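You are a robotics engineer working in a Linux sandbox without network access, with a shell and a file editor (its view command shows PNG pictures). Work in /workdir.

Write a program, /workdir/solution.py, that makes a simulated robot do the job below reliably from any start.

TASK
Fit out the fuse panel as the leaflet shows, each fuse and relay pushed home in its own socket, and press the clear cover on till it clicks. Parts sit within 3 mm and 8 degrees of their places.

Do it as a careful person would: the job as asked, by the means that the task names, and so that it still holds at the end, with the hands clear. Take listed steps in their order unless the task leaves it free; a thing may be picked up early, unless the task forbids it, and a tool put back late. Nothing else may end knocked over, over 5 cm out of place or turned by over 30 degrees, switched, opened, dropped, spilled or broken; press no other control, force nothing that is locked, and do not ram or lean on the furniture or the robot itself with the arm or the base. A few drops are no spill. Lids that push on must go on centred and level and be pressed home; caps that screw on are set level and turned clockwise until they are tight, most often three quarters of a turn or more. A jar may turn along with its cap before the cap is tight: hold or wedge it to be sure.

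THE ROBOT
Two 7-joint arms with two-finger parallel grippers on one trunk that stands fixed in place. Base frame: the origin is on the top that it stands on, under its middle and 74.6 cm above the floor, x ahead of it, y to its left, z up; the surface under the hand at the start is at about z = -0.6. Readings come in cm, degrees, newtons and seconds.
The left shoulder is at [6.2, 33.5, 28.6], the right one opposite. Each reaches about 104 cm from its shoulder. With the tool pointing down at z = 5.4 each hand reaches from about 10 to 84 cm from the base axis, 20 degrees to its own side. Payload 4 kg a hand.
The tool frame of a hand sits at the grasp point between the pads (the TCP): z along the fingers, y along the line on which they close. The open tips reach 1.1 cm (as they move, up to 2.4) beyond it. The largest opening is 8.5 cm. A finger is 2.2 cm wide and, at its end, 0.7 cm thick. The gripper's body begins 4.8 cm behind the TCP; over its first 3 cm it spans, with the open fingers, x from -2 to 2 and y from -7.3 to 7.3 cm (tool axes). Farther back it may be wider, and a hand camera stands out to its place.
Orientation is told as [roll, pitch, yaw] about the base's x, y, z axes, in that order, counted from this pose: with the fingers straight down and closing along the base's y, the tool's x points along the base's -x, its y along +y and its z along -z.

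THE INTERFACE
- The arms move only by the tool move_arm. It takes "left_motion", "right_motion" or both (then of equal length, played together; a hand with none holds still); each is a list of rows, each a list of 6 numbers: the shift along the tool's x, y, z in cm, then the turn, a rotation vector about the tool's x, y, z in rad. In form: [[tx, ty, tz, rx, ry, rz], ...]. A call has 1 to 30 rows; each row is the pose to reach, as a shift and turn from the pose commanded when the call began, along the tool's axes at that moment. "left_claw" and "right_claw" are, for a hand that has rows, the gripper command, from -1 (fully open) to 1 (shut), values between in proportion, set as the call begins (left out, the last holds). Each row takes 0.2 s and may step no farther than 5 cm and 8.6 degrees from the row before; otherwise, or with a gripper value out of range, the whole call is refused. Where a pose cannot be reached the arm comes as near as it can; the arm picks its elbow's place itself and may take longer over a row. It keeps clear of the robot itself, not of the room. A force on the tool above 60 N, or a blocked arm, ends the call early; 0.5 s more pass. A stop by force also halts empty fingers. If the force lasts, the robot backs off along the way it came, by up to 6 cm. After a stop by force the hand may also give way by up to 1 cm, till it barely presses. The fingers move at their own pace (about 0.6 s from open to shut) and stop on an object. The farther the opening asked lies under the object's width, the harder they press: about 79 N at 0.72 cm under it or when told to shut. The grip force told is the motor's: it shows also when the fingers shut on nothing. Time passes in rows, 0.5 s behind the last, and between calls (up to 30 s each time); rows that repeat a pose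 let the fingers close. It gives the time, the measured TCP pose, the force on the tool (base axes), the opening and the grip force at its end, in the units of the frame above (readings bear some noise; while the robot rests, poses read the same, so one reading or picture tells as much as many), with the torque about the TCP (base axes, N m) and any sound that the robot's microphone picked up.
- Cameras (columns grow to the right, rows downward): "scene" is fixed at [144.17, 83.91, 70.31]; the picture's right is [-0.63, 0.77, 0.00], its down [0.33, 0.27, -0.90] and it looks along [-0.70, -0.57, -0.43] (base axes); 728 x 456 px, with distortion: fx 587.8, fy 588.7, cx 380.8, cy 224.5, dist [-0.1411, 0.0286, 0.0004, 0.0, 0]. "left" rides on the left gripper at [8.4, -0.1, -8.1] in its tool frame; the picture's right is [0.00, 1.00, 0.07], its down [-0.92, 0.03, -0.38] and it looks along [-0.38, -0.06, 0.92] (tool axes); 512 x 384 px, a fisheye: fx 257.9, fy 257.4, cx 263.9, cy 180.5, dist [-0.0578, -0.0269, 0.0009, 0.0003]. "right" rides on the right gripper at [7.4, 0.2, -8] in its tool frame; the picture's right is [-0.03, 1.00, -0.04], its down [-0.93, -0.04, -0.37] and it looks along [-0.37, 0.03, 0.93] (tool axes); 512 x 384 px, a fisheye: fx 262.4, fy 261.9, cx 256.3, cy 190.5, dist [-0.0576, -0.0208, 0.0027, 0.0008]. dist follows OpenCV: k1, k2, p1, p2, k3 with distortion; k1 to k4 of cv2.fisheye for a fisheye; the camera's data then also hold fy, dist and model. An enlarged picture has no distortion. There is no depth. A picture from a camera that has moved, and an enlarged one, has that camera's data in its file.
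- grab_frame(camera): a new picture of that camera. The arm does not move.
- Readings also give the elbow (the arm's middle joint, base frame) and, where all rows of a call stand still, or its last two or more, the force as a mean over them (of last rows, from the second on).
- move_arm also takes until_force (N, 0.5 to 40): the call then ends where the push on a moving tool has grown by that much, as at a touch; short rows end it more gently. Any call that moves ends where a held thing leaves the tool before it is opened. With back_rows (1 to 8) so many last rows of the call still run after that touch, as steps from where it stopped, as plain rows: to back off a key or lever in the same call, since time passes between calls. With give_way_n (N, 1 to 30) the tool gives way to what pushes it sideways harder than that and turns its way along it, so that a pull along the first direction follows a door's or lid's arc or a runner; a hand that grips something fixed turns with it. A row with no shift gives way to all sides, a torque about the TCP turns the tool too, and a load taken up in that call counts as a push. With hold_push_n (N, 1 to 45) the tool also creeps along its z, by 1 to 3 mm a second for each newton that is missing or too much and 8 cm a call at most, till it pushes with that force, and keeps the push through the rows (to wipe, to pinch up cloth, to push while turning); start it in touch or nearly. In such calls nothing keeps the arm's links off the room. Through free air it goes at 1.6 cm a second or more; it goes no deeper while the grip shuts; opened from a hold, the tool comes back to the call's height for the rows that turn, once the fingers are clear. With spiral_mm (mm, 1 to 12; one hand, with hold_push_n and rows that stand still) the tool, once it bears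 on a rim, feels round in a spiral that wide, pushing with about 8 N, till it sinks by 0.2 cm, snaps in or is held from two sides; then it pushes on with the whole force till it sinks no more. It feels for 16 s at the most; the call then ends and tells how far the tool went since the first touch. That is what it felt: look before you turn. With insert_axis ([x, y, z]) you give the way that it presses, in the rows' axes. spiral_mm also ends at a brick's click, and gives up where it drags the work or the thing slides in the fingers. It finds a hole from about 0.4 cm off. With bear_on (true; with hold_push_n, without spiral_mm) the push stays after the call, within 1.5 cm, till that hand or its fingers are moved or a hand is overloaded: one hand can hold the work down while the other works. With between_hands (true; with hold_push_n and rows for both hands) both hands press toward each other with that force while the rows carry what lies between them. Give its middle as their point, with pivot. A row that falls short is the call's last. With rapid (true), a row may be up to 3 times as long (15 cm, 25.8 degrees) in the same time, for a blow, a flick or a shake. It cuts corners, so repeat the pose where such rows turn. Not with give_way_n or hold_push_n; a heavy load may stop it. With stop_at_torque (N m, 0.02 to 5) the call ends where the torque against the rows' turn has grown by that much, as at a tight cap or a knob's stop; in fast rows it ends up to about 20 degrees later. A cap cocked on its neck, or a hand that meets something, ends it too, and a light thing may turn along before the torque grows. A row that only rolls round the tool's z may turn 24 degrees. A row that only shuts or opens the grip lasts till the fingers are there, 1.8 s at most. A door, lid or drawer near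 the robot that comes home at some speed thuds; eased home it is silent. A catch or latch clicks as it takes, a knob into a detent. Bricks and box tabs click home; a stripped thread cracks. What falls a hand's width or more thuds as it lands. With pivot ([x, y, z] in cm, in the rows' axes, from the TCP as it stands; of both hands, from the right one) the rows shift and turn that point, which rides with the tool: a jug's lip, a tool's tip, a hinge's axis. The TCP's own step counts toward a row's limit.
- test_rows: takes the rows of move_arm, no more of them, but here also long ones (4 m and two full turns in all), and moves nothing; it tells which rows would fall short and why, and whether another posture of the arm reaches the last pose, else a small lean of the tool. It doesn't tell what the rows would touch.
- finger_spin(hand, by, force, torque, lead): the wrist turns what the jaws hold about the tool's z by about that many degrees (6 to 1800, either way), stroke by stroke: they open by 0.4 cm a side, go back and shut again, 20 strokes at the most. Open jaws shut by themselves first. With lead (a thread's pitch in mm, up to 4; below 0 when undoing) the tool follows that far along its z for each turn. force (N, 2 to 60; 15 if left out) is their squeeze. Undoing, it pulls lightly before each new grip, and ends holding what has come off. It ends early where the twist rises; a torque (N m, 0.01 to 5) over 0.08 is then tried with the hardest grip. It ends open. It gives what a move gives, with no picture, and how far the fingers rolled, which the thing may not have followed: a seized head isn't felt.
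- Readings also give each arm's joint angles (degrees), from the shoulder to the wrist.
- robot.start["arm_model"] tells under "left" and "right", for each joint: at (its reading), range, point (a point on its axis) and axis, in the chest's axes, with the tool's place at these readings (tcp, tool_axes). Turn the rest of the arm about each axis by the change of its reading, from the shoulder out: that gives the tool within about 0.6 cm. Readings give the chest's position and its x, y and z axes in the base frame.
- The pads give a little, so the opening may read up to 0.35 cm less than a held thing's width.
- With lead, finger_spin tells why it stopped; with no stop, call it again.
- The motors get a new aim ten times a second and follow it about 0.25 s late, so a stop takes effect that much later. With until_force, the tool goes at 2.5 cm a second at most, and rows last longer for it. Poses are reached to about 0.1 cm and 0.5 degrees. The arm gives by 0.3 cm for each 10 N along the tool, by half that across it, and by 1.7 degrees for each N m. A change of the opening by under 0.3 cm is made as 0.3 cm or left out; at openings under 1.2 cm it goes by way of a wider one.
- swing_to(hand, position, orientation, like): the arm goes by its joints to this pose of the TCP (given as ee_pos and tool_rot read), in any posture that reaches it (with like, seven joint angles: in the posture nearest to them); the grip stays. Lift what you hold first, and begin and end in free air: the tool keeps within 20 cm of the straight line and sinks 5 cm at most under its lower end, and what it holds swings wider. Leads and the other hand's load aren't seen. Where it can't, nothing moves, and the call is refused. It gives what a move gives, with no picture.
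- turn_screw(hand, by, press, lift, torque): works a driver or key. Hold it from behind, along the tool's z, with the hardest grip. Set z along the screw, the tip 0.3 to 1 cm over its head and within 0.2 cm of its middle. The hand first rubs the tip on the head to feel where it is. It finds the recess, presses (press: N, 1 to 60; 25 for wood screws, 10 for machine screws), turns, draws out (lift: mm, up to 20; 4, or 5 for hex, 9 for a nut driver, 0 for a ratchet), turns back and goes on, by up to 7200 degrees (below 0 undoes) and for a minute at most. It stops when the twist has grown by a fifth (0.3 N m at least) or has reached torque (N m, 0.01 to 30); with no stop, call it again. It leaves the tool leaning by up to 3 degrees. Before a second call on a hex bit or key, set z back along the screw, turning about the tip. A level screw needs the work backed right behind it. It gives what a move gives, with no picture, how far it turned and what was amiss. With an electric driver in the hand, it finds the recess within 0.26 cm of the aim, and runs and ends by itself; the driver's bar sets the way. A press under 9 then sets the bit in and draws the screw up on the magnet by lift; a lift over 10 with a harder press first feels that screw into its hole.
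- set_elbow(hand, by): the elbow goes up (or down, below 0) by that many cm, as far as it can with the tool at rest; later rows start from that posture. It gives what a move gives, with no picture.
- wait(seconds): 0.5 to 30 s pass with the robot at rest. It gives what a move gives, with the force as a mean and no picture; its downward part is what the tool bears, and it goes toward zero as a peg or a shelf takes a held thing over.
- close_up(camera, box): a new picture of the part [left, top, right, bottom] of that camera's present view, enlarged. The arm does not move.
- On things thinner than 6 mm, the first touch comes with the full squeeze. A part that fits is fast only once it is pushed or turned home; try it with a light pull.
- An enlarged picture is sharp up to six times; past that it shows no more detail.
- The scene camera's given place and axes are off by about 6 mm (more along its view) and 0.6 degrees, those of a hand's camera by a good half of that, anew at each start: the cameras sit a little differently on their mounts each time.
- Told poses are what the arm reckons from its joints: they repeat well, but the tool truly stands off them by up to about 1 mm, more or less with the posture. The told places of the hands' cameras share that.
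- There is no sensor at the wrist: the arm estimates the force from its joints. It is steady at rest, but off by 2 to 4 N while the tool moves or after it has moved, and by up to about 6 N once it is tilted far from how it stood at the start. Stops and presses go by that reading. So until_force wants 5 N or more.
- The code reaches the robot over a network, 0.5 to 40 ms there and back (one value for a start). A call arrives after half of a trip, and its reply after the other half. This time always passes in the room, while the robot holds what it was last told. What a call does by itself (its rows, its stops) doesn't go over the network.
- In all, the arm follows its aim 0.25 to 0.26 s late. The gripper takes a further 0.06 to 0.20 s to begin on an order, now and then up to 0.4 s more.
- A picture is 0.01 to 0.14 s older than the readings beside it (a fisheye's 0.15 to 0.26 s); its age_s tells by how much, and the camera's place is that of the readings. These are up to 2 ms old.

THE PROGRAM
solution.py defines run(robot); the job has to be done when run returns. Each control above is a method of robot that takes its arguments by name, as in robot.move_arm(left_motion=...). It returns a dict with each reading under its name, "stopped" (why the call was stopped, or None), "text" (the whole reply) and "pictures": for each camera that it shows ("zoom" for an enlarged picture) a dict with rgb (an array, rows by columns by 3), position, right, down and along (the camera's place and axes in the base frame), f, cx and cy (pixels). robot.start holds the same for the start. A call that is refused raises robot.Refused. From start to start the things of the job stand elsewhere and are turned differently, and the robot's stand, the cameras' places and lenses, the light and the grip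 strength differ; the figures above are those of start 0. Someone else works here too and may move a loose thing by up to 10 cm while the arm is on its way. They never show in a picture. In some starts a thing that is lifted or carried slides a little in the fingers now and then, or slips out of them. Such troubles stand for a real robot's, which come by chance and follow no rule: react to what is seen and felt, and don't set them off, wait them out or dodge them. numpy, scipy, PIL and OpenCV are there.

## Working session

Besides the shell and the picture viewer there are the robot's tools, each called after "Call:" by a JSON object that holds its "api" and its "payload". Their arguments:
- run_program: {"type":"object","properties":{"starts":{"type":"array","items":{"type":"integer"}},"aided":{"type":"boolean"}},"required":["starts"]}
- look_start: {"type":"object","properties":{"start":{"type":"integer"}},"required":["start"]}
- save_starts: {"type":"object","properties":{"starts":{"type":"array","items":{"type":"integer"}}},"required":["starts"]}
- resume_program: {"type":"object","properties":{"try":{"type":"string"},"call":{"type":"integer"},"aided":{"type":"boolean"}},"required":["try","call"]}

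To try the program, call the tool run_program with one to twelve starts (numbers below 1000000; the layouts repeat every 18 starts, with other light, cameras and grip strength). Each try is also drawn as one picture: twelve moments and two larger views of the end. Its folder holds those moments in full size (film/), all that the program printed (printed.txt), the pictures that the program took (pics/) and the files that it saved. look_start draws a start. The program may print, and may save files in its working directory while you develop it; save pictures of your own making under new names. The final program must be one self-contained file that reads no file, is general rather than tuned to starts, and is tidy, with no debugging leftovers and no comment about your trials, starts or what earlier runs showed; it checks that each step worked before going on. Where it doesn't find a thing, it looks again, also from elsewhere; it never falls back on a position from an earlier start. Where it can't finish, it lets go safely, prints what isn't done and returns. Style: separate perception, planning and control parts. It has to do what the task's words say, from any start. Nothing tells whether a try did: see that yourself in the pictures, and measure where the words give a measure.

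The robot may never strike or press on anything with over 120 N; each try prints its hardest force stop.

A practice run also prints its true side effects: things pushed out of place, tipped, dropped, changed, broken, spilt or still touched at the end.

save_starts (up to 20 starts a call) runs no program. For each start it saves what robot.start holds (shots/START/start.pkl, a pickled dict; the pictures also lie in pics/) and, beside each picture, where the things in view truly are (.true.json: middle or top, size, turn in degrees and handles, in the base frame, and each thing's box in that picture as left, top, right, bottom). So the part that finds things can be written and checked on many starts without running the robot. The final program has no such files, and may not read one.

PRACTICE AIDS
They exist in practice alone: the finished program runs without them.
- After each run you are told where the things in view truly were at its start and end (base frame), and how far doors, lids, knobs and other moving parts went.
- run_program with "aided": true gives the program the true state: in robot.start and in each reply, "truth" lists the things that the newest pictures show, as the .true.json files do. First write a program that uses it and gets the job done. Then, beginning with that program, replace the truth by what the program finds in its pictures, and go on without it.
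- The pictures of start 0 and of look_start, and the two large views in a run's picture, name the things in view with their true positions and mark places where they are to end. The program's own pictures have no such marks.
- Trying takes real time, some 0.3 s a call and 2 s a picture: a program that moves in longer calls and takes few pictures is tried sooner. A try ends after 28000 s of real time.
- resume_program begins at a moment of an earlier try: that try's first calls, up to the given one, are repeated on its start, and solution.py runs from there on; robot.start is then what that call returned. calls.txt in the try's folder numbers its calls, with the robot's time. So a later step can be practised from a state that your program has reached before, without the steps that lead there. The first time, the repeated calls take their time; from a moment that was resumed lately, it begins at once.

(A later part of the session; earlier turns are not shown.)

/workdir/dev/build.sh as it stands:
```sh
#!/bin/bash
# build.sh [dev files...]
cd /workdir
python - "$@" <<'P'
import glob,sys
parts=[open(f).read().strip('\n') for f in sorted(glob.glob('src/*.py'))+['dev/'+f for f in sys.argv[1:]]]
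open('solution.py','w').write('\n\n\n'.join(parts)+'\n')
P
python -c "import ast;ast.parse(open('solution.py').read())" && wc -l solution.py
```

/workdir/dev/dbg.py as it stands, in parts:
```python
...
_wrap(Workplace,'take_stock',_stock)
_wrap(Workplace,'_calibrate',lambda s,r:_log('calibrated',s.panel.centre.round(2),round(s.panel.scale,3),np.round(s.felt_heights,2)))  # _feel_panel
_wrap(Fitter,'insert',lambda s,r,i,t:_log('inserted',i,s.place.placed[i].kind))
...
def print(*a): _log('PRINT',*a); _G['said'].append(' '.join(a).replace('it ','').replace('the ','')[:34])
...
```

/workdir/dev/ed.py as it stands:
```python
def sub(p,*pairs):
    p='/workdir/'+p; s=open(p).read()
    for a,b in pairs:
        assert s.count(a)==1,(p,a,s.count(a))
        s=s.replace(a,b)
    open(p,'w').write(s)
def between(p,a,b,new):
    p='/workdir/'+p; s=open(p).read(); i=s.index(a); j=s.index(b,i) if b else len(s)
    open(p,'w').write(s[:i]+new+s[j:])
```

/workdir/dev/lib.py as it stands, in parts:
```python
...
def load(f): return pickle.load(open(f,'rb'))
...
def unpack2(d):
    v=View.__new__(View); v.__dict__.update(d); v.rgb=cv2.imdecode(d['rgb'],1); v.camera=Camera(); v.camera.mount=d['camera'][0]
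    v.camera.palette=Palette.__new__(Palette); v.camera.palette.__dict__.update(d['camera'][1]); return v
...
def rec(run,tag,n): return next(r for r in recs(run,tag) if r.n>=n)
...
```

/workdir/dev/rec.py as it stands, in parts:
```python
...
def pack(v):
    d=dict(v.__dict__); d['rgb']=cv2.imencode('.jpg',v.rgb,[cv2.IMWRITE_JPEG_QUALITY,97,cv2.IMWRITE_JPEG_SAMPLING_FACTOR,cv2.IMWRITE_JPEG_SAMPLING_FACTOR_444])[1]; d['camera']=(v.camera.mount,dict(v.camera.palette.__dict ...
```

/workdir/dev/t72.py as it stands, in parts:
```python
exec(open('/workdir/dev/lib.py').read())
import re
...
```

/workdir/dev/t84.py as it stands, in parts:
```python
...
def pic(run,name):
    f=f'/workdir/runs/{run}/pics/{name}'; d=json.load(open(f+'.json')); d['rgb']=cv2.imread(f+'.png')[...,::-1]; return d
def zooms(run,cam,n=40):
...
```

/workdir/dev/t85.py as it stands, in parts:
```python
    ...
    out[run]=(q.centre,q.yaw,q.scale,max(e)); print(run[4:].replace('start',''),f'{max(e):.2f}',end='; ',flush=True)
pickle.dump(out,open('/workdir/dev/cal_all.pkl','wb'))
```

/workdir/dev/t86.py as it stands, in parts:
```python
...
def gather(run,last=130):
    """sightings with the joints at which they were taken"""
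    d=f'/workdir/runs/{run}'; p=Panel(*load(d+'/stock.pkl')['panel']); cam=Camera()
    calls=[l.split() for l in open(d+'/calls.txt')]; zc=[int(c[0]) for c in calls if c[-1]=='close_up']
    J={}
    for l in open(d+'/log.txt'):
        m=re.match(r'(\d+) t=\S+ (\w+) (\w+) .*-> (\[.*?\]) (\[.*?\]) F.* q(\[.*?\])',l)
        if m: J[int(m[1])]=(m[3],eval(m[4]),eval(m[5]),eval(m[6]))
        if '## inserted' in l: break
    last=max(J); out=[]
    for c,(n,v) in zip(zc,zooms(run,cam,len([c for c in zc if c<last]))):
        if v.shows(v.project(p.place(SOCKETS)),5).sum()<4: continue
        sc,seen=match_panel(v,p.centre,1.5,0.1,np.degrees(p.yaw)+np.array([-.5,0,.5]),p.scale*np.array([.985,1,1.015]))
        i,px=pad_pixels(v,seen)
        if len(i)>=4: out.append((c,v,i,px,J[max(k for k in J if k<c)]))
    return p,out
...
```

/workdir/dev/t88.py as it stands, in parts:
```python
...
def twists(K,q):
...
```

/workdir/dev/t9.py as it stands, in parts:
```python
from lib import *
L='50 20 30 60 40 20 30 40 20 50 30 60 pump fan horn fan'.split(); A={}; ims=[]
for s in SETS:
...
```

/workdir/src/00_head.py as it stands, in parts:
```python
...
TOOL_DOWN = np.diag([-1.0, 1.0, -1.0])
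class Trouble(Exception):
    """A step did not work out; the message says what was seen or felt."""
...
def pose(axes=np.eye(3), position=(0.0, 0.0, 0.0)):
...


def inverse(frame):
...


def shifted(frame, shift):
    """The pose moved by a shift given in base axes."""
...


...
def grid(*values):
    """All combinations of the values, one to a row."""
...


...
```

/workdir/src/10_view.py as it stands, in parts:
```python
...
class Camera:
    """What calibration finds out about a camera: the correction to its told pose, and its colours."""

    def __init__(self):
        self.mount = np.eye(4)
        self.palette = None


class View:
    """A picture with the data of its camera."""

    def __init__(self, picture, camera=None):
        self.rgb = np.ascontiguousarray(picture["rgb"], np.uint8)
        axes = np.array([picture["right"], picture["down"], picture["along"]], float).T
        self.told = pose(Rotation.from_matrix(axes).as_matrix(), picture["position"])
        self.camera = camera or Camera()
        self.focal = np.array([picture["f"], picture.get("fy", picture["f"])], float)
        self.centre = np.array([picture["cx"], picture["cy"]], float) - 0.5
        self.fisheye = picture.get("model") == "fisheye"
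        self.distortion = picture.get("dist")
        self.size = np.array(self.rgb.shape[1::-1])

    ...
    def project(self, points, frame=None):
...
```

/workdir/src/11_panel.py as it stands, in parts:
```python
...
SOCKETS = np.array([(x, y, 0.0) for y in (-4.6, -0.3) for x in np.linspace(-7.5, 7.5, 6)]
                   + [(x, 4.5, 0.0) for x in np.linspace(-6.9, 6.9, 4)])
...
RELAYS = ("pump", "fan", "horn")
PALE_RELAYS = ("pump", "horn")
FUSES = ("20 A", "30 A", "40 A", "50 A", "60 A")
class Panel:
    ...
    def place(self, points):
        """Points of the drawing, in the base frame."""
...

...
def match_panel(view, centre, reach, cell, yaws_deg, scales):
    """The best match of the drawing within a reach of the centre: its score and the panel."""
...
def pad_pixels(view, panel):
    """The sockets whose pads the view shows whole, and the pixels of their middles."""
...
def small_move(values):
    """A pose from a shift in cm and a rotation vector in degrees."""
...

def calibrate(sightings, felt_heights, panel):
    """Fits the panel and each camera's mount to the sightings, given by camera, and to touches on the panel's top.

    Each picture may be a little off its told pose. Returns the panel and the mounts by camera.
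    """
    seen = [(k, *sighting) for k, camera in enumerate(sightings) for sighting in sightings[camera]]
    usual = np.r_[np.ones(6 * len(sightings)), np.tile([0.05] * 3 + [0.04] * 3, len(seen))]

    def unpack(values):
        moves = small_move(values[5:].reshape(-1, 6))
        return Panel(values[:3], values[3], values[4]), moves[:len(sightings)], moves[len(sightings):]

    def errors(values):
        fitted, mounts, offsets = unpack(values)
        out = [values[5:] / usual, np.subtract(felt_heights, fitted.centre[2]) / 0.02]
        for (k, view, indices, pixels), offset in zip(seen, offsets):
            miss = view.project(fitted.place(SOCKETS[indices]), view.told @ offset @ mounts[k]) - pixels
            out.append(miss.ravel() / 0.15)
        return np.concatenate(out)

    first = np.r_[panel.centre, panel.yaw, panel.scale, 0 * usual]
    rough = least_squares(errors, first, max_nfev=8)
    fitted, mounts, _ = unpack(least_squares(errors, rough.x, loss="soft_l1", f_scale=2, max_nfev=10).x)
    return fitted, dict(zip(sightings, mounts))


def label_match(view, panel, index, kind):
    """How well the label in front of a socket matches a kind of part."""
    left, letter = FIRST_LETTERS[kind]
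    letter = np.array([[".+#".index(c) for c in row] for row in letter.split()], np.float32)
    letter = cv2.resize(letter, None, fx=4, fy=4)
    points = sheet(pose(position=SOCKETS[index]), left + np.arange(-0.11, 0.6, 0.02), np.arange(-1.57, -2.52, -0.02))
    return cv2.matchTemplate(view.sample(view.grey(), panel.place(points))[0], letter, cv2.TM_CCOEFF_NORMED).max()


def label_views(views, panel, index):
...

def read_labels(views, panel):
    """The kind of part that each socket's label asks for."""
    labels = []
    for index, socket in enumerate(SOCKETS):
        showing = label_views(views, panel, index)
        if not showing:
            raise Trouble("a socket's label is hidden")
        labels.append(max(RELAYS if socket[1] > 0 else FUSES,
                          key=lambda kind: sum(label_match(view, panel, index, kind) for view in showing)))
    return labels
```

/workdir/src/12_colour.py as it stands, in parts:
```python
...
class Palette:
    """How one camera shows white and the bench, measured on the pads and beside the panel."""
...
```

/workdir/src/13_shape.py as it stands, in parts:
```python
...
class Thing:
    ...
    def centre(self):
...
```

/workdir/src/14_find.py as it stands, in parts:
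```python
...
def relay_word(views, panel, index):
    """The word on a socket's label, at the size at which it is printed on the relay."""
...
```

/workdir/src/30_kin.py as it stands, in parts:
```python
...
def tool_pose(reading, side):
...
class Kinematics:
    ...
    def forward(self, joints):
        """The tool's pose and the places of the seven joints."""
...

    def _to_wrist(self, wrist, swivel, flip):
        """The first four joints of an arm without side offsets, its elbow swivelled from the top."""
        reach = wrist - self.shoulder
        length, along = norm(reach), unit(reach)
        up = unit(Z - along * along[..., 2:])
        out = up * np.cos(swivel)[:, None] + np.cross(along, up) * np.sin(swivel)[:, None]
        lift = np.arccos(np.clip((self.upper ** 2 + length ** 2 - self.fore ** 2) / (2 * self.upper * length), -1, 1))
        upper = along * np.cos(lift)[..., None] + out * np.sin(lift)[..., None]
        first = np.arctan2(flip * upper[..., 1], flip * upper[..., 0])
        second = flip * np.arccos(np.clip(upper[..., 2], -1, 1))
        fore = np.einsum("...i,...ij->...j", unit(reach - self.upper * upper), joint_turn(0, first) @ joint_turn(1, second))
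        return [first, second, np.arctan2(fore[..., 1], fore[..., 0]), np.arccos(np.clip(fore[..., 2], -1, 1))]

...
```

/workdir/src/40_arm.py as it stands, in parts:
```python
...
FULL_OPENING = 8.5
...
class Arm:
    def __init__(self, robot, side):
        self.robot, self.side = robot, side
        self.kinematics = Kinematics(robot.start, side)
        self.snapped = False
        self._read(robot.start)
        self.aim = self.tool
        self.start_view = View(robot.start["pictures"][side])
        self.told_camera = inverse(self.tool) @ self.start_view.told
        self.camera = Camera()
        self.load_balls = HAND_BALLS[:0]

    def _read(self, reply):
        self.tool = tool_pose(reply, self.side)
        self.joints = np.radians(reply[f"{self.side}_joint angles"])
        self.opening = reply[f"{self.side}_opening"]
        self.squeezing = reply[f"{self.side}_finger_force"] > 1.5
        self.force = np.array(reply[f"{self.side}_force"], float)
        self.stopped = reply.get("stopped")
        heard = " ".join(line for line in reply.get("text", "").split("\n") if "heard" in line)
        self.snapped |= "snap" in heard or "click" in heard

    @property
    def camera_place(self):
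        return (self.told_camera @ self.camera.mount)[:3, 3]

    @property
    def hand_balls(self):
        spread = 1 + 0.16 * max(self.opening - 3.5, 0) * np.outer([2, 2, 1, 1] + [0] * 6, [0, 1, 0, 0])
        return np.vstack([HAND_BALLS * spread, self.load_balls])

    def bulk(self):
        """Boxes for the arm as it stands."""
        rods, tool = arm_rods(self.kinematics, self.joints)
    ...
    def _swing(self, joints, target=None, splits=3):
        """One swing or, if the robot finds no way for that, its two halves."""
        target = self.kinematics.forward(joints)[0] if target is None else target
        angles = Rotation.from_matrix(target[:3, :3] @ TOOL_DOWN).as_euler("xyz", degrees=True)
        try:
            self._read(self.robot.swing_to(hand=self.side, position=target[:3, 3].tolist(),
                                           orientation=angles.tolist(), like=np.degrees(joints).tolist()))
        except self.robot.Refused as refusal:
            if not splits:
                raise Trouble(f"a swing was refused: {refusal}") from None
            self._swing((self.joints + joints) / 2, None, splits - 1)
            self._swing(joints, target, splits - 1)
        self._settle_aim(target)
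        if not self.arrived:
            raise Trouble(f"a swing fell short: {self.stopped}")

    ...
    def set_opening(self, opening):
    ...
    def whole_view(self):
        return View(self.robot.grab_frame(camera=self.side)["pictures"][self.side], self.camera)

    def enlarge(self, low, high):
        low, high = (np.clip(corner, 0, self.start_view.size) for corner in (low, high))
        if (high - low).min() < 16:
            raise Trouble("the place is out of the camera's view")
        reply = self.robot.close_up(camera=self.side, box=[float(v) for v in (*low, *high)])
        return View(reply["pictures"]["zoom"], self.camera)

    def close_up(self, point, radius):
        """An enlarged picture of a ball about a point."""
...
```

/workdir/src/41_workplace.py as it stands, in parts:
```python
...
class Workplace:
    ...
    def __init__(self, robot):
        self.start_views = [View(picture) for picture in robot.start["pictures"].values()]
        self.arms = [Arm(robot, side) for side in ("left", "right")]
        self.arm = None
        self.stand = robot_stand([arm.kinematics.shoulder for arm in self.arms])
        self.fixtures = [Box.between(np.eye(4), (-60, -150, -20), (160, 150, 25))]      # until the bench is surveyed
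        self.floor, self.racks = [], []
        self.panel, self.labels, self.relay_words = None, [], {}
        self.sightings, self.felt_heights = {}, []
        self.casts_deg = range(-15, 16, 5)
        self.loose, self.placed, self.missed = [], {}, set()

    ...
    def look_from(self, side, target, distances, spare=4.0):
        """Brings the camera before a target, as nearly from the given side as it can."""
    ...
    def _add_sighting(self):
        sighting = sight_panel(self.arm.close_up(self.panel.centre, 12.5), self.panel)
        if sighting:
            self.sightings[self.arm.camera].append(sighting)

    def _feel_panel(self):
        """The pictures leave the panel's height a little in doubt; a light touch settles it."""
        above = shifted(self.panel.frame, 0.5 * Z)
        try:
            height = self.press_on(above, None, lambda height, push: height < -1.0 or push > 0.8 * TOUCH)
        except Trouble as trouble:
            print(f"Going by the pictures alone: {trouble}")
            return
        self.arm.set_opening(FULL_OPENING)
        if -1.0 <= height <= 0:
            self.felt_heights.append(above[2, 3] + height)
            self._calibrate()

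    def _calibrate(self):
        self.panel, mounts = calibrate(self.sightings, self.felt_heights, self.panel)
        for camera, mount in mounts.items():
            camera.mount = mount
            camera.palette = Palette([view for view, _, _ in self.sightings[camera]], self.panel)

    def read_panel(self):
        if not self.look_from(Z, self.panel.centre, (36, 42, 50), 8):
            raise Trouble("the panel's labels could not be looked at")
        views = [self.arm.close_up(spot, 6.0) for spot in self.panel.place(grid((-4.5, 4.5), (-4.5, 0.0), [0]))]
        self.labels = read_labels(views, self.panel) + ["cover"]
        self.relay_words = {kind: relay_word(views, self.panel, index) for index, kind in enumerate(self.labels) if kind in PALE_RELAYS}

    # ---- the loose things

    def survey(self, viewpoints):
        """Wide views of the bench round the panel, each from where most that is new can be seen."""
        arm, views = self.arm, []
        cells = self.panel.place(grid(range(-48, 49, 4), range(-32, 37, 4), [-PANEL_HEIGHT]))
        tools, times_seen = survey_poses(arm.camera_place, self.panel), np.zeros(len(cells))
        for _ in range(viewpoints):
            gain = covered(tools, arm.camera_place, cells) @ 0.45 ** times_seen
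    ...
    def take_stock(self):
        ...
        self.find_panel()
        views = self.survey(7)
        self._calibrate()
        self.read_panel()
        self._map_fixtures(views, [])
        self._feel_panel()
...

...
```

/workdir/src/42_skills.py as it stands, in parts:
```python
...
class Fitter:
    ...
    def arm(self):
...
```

```bash
cd /workdir && cp -r src dev/src_v2b && cat > dev/e.py <<'E'
from ed import *
sub('src/10_view.py',
('''    """What calibration finds out about a camera: the correction to its told pose, and its colours."""

    def __init__(self):
        self.mount = np.eye(4)
        self.palette = None
''','''    """What calibration finds out about a hand camera: the errors of its mount and of its arm's joints, and its colours."""

    def __init__(self, mount=np.eye(4), joint_errors_deg=np.zeros(7)):
        self.mount, self.joint_errors_deg = mount, joint_errors_deg
        self.palette = None

    def correction(self, twists):
        """What takes a told pose of the hand to the true one, in a posture with these twists."""
        return np.eye(4) + twists @ self.joint_errors_deg
'''),
('''    """A picture with the data of its camera."""

    def __init__(self, picture, camera=None):''','''    """A picture with the data of its camera, and the twists of the arm that held it."""

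    def __init__(self, picture, camera=None, twists=np.zeros((4, 4, 7))):'''),
('''        self.camera = camera or Camera()
''','''        self.camera, self.twists = camera or Camera(), twists
'''),
('''    @property
    def frame(self):
        return self.told @ self.camera.mount
''','''    def frame_by(self, camera):
        return camera.correction(self.twists) @ self.told @ camera.mount

    @property
    def frame(self):
        return self.frame_by(self.camera)
'''))
between('src/11_panel.py','def calibrate(','def label_match','''def calibrate(sightings, touches, panel):
    """Fits the panel and the cameras' errors to the sightings, given by camera, and to touches on the panel's top.

    A touch is the arm's camera, its twists and the told pose. Each picture may be a little off in its own way.
    Corrects the cameras and returns the panel.
    """
    seen = [sighting for camera in sightings for sighting in sightings[camera]]
    usual = np.r_[np.tile([1.0] * 6 + [0.08] * 7, len(sightings)), np.full(6 * len(seen), 0.03)]

    def unpack(values):
        _, of_cameras, of_pictures = np.split(values, [5, 5 + 13 * len(sightings)])
        guesses = {camera: Camera(small_move(row[:6]), row[6:]) for camera, row in zip(sightings, of_cameras.reshape(-1, 13))}
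        return Panel(values[:3], values[3], values[4]), guesses, small_move(of_pictures.reshape(-1, 6))

    def errors(values):
        fitted, guesses, offsets = unpack(values)
        felt_heights = [(guesses[camera].correction(twists) @ told)[2, 3] for camera, twists, told in touches]
        out = [values[5:] / usual, np.subtract(felt_heights, fitted.centre[2]) / 0.02]
        for (view, indices, pixels), offset in zip(seen, offsets):
            miss = view.project(fitted.place(SOCKETS[indices]), view.frame_by(guesses[view.camera]) @ offset) - pixels
            out.append(miss.ravel() / 0.15)
        return np.concatenate(out)

    first = np.r_[panel.centre, panel.yaw, panel.scale, 0 * usual]
    rough = least_squares(errors, first, max_nfev=8)
    fitted, guesses, _ = unpack(least_squares(errors, rough.x, loss="soft_l1", f_scale=2, max_nfev=10).x)
    for camera, guess in guesses.items():
        camera.mount, camera.joint_errors_deg = guess.mount, guess.joint_errors_deg
    return fitted


''')
sub('src/30_kin.py',
('''    def _to_wrist(self,''','''    def twists(self, joints):
        """How a degree more at each joint moves the hand, in the base frame: (4, 4, 7)."""
        more, less = (self.forward(joints + way * np.radians(0.5) * np.eye(7))[0] for way in (1, -1))
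        return np.moveaxis((more - less) @ inverse(self.forward(joints)[0]), 0, -1)

    def _to_wrist(self,'''))
sub('src/40_arm.py',
('''        self.kinematics = Kinematics(robot.start, side)
''','''        self.kinematics, self.camera = Kinematics(robot.start, side), Camera()
'''),
('''        self.camera = Camera()
        self.load''','''        self.load'''),
('''        self.tool = tool_pose(reply, self.side)
        self.joints = np.radians(reply[f"{self.side}_joint angles"])
''','''        self.joints = np.radians(reply[f"{self.side}_joint angles"])
        self.twists = self.kinematics.twists(self.joints)
        self.tool = self.camera.correction(self.twists) @ tool_pose(reply, self.side)
'''),
('''    @property
    def camera_place(self):''','''    def as_told(self, frame, joints):
        """A true pose as the arm reckons it in a posture."""
        return inverse(self.camera.correction(self.kinematics.twists(joints))) @ frame

    @property
    def camera_place(self):'''),
('''        angles = Rotation.from_matrix(target[:3, :3] @ TOOL_DOWN).as_euler("xyz", degrees=True)
''','''        told = self.as_told(target, joints)
        angles = Rotation.from_matrix(told[:3, :3] @ TOOL_DOWN).as_euler("xyz", degrees=True)
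'''),
('position=target[:3, 3].tolist(),','position=told[:3, 3].tolist(),'),
('["pictures"][self.side], self.camera)','["pictures"][self.side], self.camera, self.twists)'),
('["pictures"]["zoom"], self.camera)','["pictures"]["zoom"], self.camera, self.twists)'))
sub('src/41_workplace.py',
('self.sightings, self.felt_heights = {}, []','self.sightings, self.touches = {}, []'),
('''        above = shifted(self.panel.frame, 0.5 * Z)
''','''        arm, above = self.arm, shifted(self.panel.frame, 0.5 * Z)
'''),
('''        self.arm.set_opening(FULL_OPENING)
''','''        arm.set_opening(FULL_OPENING)
'''),
('self.felt_heights.append(above[2, 3] + height)','self.touches.append((arm.camera, arm.twists, arm.as_told(shifted(above, height * Z), arm.joints)))'),
('''        self.panel, mounts = calibrate(self.sightings, self.felt_heights, self.panel)
        for camera, mount in mounts.items():
            camera.mount = mount
            camera.palette = Palette([view for view, _, _ in self.sightings[camera]], self.panel)
''','''        self.panel = calibrate(self.sightings, self.touches, self.panel)
        for camera, sightings in self.sightings.items():
            camera.palette = Palette([view for view, _, _ in sightings], self.panel)
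'''))
sub('dev/rec.py',("d['camera']=(v.camera.mount,dict(v.camera.palette.__dict__))","d['camera']=(v.camera.mount,dict(v.camera.palette.__dict__),v.camera.joint_errors_deg)"))
sub('dev/lib.py',("v.camera=Camera(); v.camera.mount=d['camera'][0]","v.camera=Camera(d['camera'][0],*d['camera'][2:]); v.twists=d.get('twists',np.zeros((4,4,7)))"))
sub('dev/dbg.py',("np.round(s.felt_heights,2)","len(s.touches),[(len(x),c.joint_errors_deg.round(2).tolist()) for c,x in s.sightings.items()]"))
E
(cd dev && python e.py) && cat src/12_colour.py | head -40; cat > dev/t91.py <<'E'
from t84 import *
import glob as _g
C=load('cal_all.pkl'); rows=[]
WANT='50 20 30 60 40 20 30 40 20 50 30 60 pump fan horn fan'.split()
for run,P in C.items():
    d=f'/workdir/runs/{run}'; p=Panel(*P[:3]); names=[l.split()[-1] for l in open(d+'/calls.txt')]
    k=next(i for i in range(len(names)) if names[i:i+4]==['close_up']*4); n=names[:k].count('close_up')
    V=[v for _,v in zooms(run,Camera(),n+4)[n:]]
    sc=[];mg=[]
    for v in V:
        v.camera=Camera()
        s,seen=match_panel(v,p.centre,1.5,0.1,np.degrees(p.yaw)+np.array([-.6,0,.6]),p.scale*np.array([.985,1,1.015])); i,px=pad_pixels(v,seen)
        if len(i)<3: v.bad=True; continue
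        v.camera.mount=small_move(least_squares(lambda x:np.r_[(v.project(p.place(SOCKETS[i]),v.told@small_move(x))-px).ravel(),.1*x],np.zeros(6)).x)
    V=[v for v in V if not hasattr(v,'bad')]; lab=[]
    for index,socket in enumerate(SOCKETS):
        sh=label_views(V,p,index)
        if not sh: lab.append('?'); continue
        S=sorted((np.mean([label_match(v,p,index,k) for v in sh]),k) for k in (RELAYS if socket[1]>0 else FUSES)); sc.append(S[-1][0]); mg.append(S[-1][0]-S[-2][0]); lab.append(S[-1][1].replace(' A',''))
    print(run[9:],f'{min(sc):.2f}/{min(mg):.3f}','' if lab==WANT else ' '.join(lab),end='; ',flush=True)
E
cd dev && time python t91.py
```

```text
# ======================================================================================
# Perception: colours
# ======================================================================================

HUES_DEG = {"20 A": -86, "30 A": -142, "40 A": -64, "50 A": -2, "60 A": 147}


def ramp(values, low, high):
    return np.clip((values - low) / (high - low), 0, 1)


def tones(rgb):
    """Logarithms of red over green, blue over green, and the brightness."""
    logs = np.log(np.asarray(rgb, np.float32) + 10)
    return np.stack([logs[..., 0] - logs[..., 1], logs[..., 2] - logs[..., 1], logs.max(-1)], -1)


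def hue_gap(a_deg, b_deg):
    return np.abs((a_deg - b_deg + 180) % 360 - 180)


class Palette:
    """How one camera shows white and the bench, measured on the pads and beside the panel."""

    def __init__(self, views, panel):
        def measure(points):
            samples = [view.sample(view.rgb, panel.place(points)) for view in views]
            return np.median(tones(np.vstack([rgb[shown] for rgb, shown in samples])), 0)[:2]

        self.white = measure(SOCKETS) + np.float32([0.03, -0.04])
        self.bench = measure(grid(range(-14, 15), (-14, -12, -10, 13, 15), [-PANEL_HEIGHT])) - self.white

    def bench_brightness(self, view):
        tone = tones(view.rgb[::6, ::6]).reshape(-1, 3)
        bench = norm(tone[:, :2] - self.white - self.bench) < 0.4 * norm(self.bench)
        return np.percentile(tone[bench if bench.mean() > 0.03 else slice(None), 2], 60)


class Colours:
    """What the pixels of a view, or of a patch of it, look like."""
406 0.76/0.040 ; 404 0.76/0.041 ; 404 0.76/0.039 ; 411 0.76/0.041 ; 410 0.75/0.038 ; 409 0.78/0.038 ; 408 0.77/0.040 ; 405 0.80/0.041 ; 404 0.76/0.038 ; 403 0.80/0.042 ; 402 0.81/0.043 ; 401 0.81/0.035 ; 400 0.83/0.040 ; 237 0.73/0.041 ; 232 0.80/0.038 ; 215 0.76/0.039 ; 214 0.79/0.039 ; 106 0.82/0.037 ; 100 0.80/0.035 ; 111 0.79/0.039 ; 110 0.74/0.038 ; 109 0.82/0.041 ; 108 0.78/0.042 ; 107 0.79/0.039 ; 105 0.81/0.039 ; 104 0.78/0.040 ; 103 0.74/0.044 ; 102 0.77/0.043 ; 101 0.75/0.040 ; 69 0.79/0.039 ; 53 0.75/0.040 ; 51 0.76/0.037 ; 40 0.81/0.037 ; 35 0.79/0.037 ; 15 0.76/0.035 ; 34 0.79/0.038 ; 33 0.73/0.038 ; 32 0.82/0.039 ; 31 0.79/0.033 ; 30 0.75/0.041 ; 28 0.80/0.037 ; 26 0.78/0.041 ; 25 0.81/0.039 ; 21 0.80/0.039 ; 19 0.79/0.037 ; 9 0.78/0.038 ; 5 0.79/0.041 ; 4 0.75/0.040 ; 3 0.75/0.038 ; 29 0.74/0.040 ; 24 0.77/0.038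 ; 20 0.80/0.045 ; 0 0.74/0.038 ; 
real	0m53.995s
user	0m52.525s
sys	0m0.367s
```

```bash
cd /workdir && cat > dev/e.py <<'E'
from ed import *
between('src/11_panel.py','def read_labels(',None,'''def read_labels(views, panel):
    """The kind of part that each socket's label asks for; None unless all of them are plain to read."""
    labels = []
    for index, socket in enumerate(SOCKETS):
        showing = label_views(views, panel, index)
        if not showing:
            return None
        *_, (second, _), (best, label) = sorted((np.mean([label_match(view, panel, index, kind) for view in showing]), kind)
                                                for kind in (RELAYS if socket[1] > 0 else FUSES))
        if best < max(0.65, second + 0.015):
            return None
        labels.append(label)
    return labels
''')
between('src/41_workplace.py','    def read_panel(','    # ---- the loose things','''    def read_panel(self):
        """Reads the sockets' labels from above or, failing that, from the sides."""
        for side in (Z, -X, Y, -Y, X):
            if self.look_from(Z + 0.3 * side, self.panel.centre, (36, 42, 50), 8):
                self._add_sighting()
                self._calibrate()
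                views = [self.arm.close_up(spot, 6.0) for spot in self.panel.place(grid((-4.5, 4.5), (-4.5, 0.0), [0]))]
                labels = read_labels(views, self.panel)
                if labels:
                    self.labels = labels + ["cover"]
                    self.relay_words = {kind: relay_word(views, self.panel, index) for index, kind in enumerate(labels) if kind in PALE_RELAYS}
                    return
        raise Trouble("the panel's labels could not be read")

''')
sub('src/41_workplace.py',('''        views = self.survey(7)
        self._calibrate()
''','''        views = self.survey(7)
'''))
E
(cd dev && python e.py) && cd dev && python - <<'E'
s=open('t91.py').read()
i=s.index("    for index,socket in enumerate(SOCKETS):")
s=s[:i].replace("in C.items()","in list(C.items())[::9]")+'''    res=collections.Counter()
    for d in grid(np.arange(-.4,.41,.08),np.arange(-.4,.41,.08),[0]):
        L=read_labels(V,Panel(p.place(d),p.yaw,p.scale)); res['none' if L is None else [l.replace(' A','') for l in L]==WANT]+=1
    print(run,res)
'''
open('t92.py','w').write(s)
E
time python t92.py; cd .. && dev/build.sh rec.py dbg.py
```

```text
037_start406 Counter({'none': 109, True: 12})
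035_start403 Counter({'none': 109, True: 12})
034_start100 Counter({'none': 109, True: 12})
027_start102 Counter({'none': 109, True: 12})
025_start33 Counter({'none': 109, True: 12})
024_start9 Counter({'none': 109, True: 12})
2475 solution.py
real	1m13.683s
user	1m13.755s
sys	0m0.076s
```

```bash
cd /workdir/dev && python - <<'E'
s=open('t92.py').read()
i=s.index("    res=collections.Counter()")
s=s[:i].replace('[::9]','[::18]')+'''    for ax in (X,Y): print(run,[round(float(t),2) for t in np.arange(-.3,.31,.02) if read_labels(V,Panel(p.place(t*ax),p.yaw,p.scale))])
'''
open('t92.py','w').write(s)
E
python t92.py
```

```text
037_start406 [-0.16, -0.14, -0.12, -0.1, -0.08, -0.06, -0.04, -0.02, 0.0, 0.02, 0.04, 0.06, 0.08, 0.1, 0.12]
037_start406 [-0.12, -0.1, -0.08, -0.06, -0.04, -0.02, 0.0, 0.02, 0.04, 0.06, 0.08, 0.1, 0.12, 0.14]
034_start100 [-0.16, -0.14, -0.12, -0.1, -0.08, -0.06, -0.04, -0.02, 0.0, 0.02, 0.04, 0.06, 0.08, 0.1, 0.12]
034_start100 [-0.12, -0.1, -0.08, -0.06, -0.04, -0.02, 0.0, 0.02, 0.04, 0.06, 0.08, 0.1, 0.12, 0.14]
025_start33 [-0.16, -0.14, -0.12, -0.1, -0.08, -0.06, -0.04, -0.02, 0.0, 0.02, 0.04, 0.06, 0.08, 0.1, 0.12]
025_start33 [-0.12, -0.1, -0.08, -0.06, -0.04, -0.02, 0.0, 0.02, 0.04, 0.06, 0.08, 0.1, 0.12, 0.14]
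```

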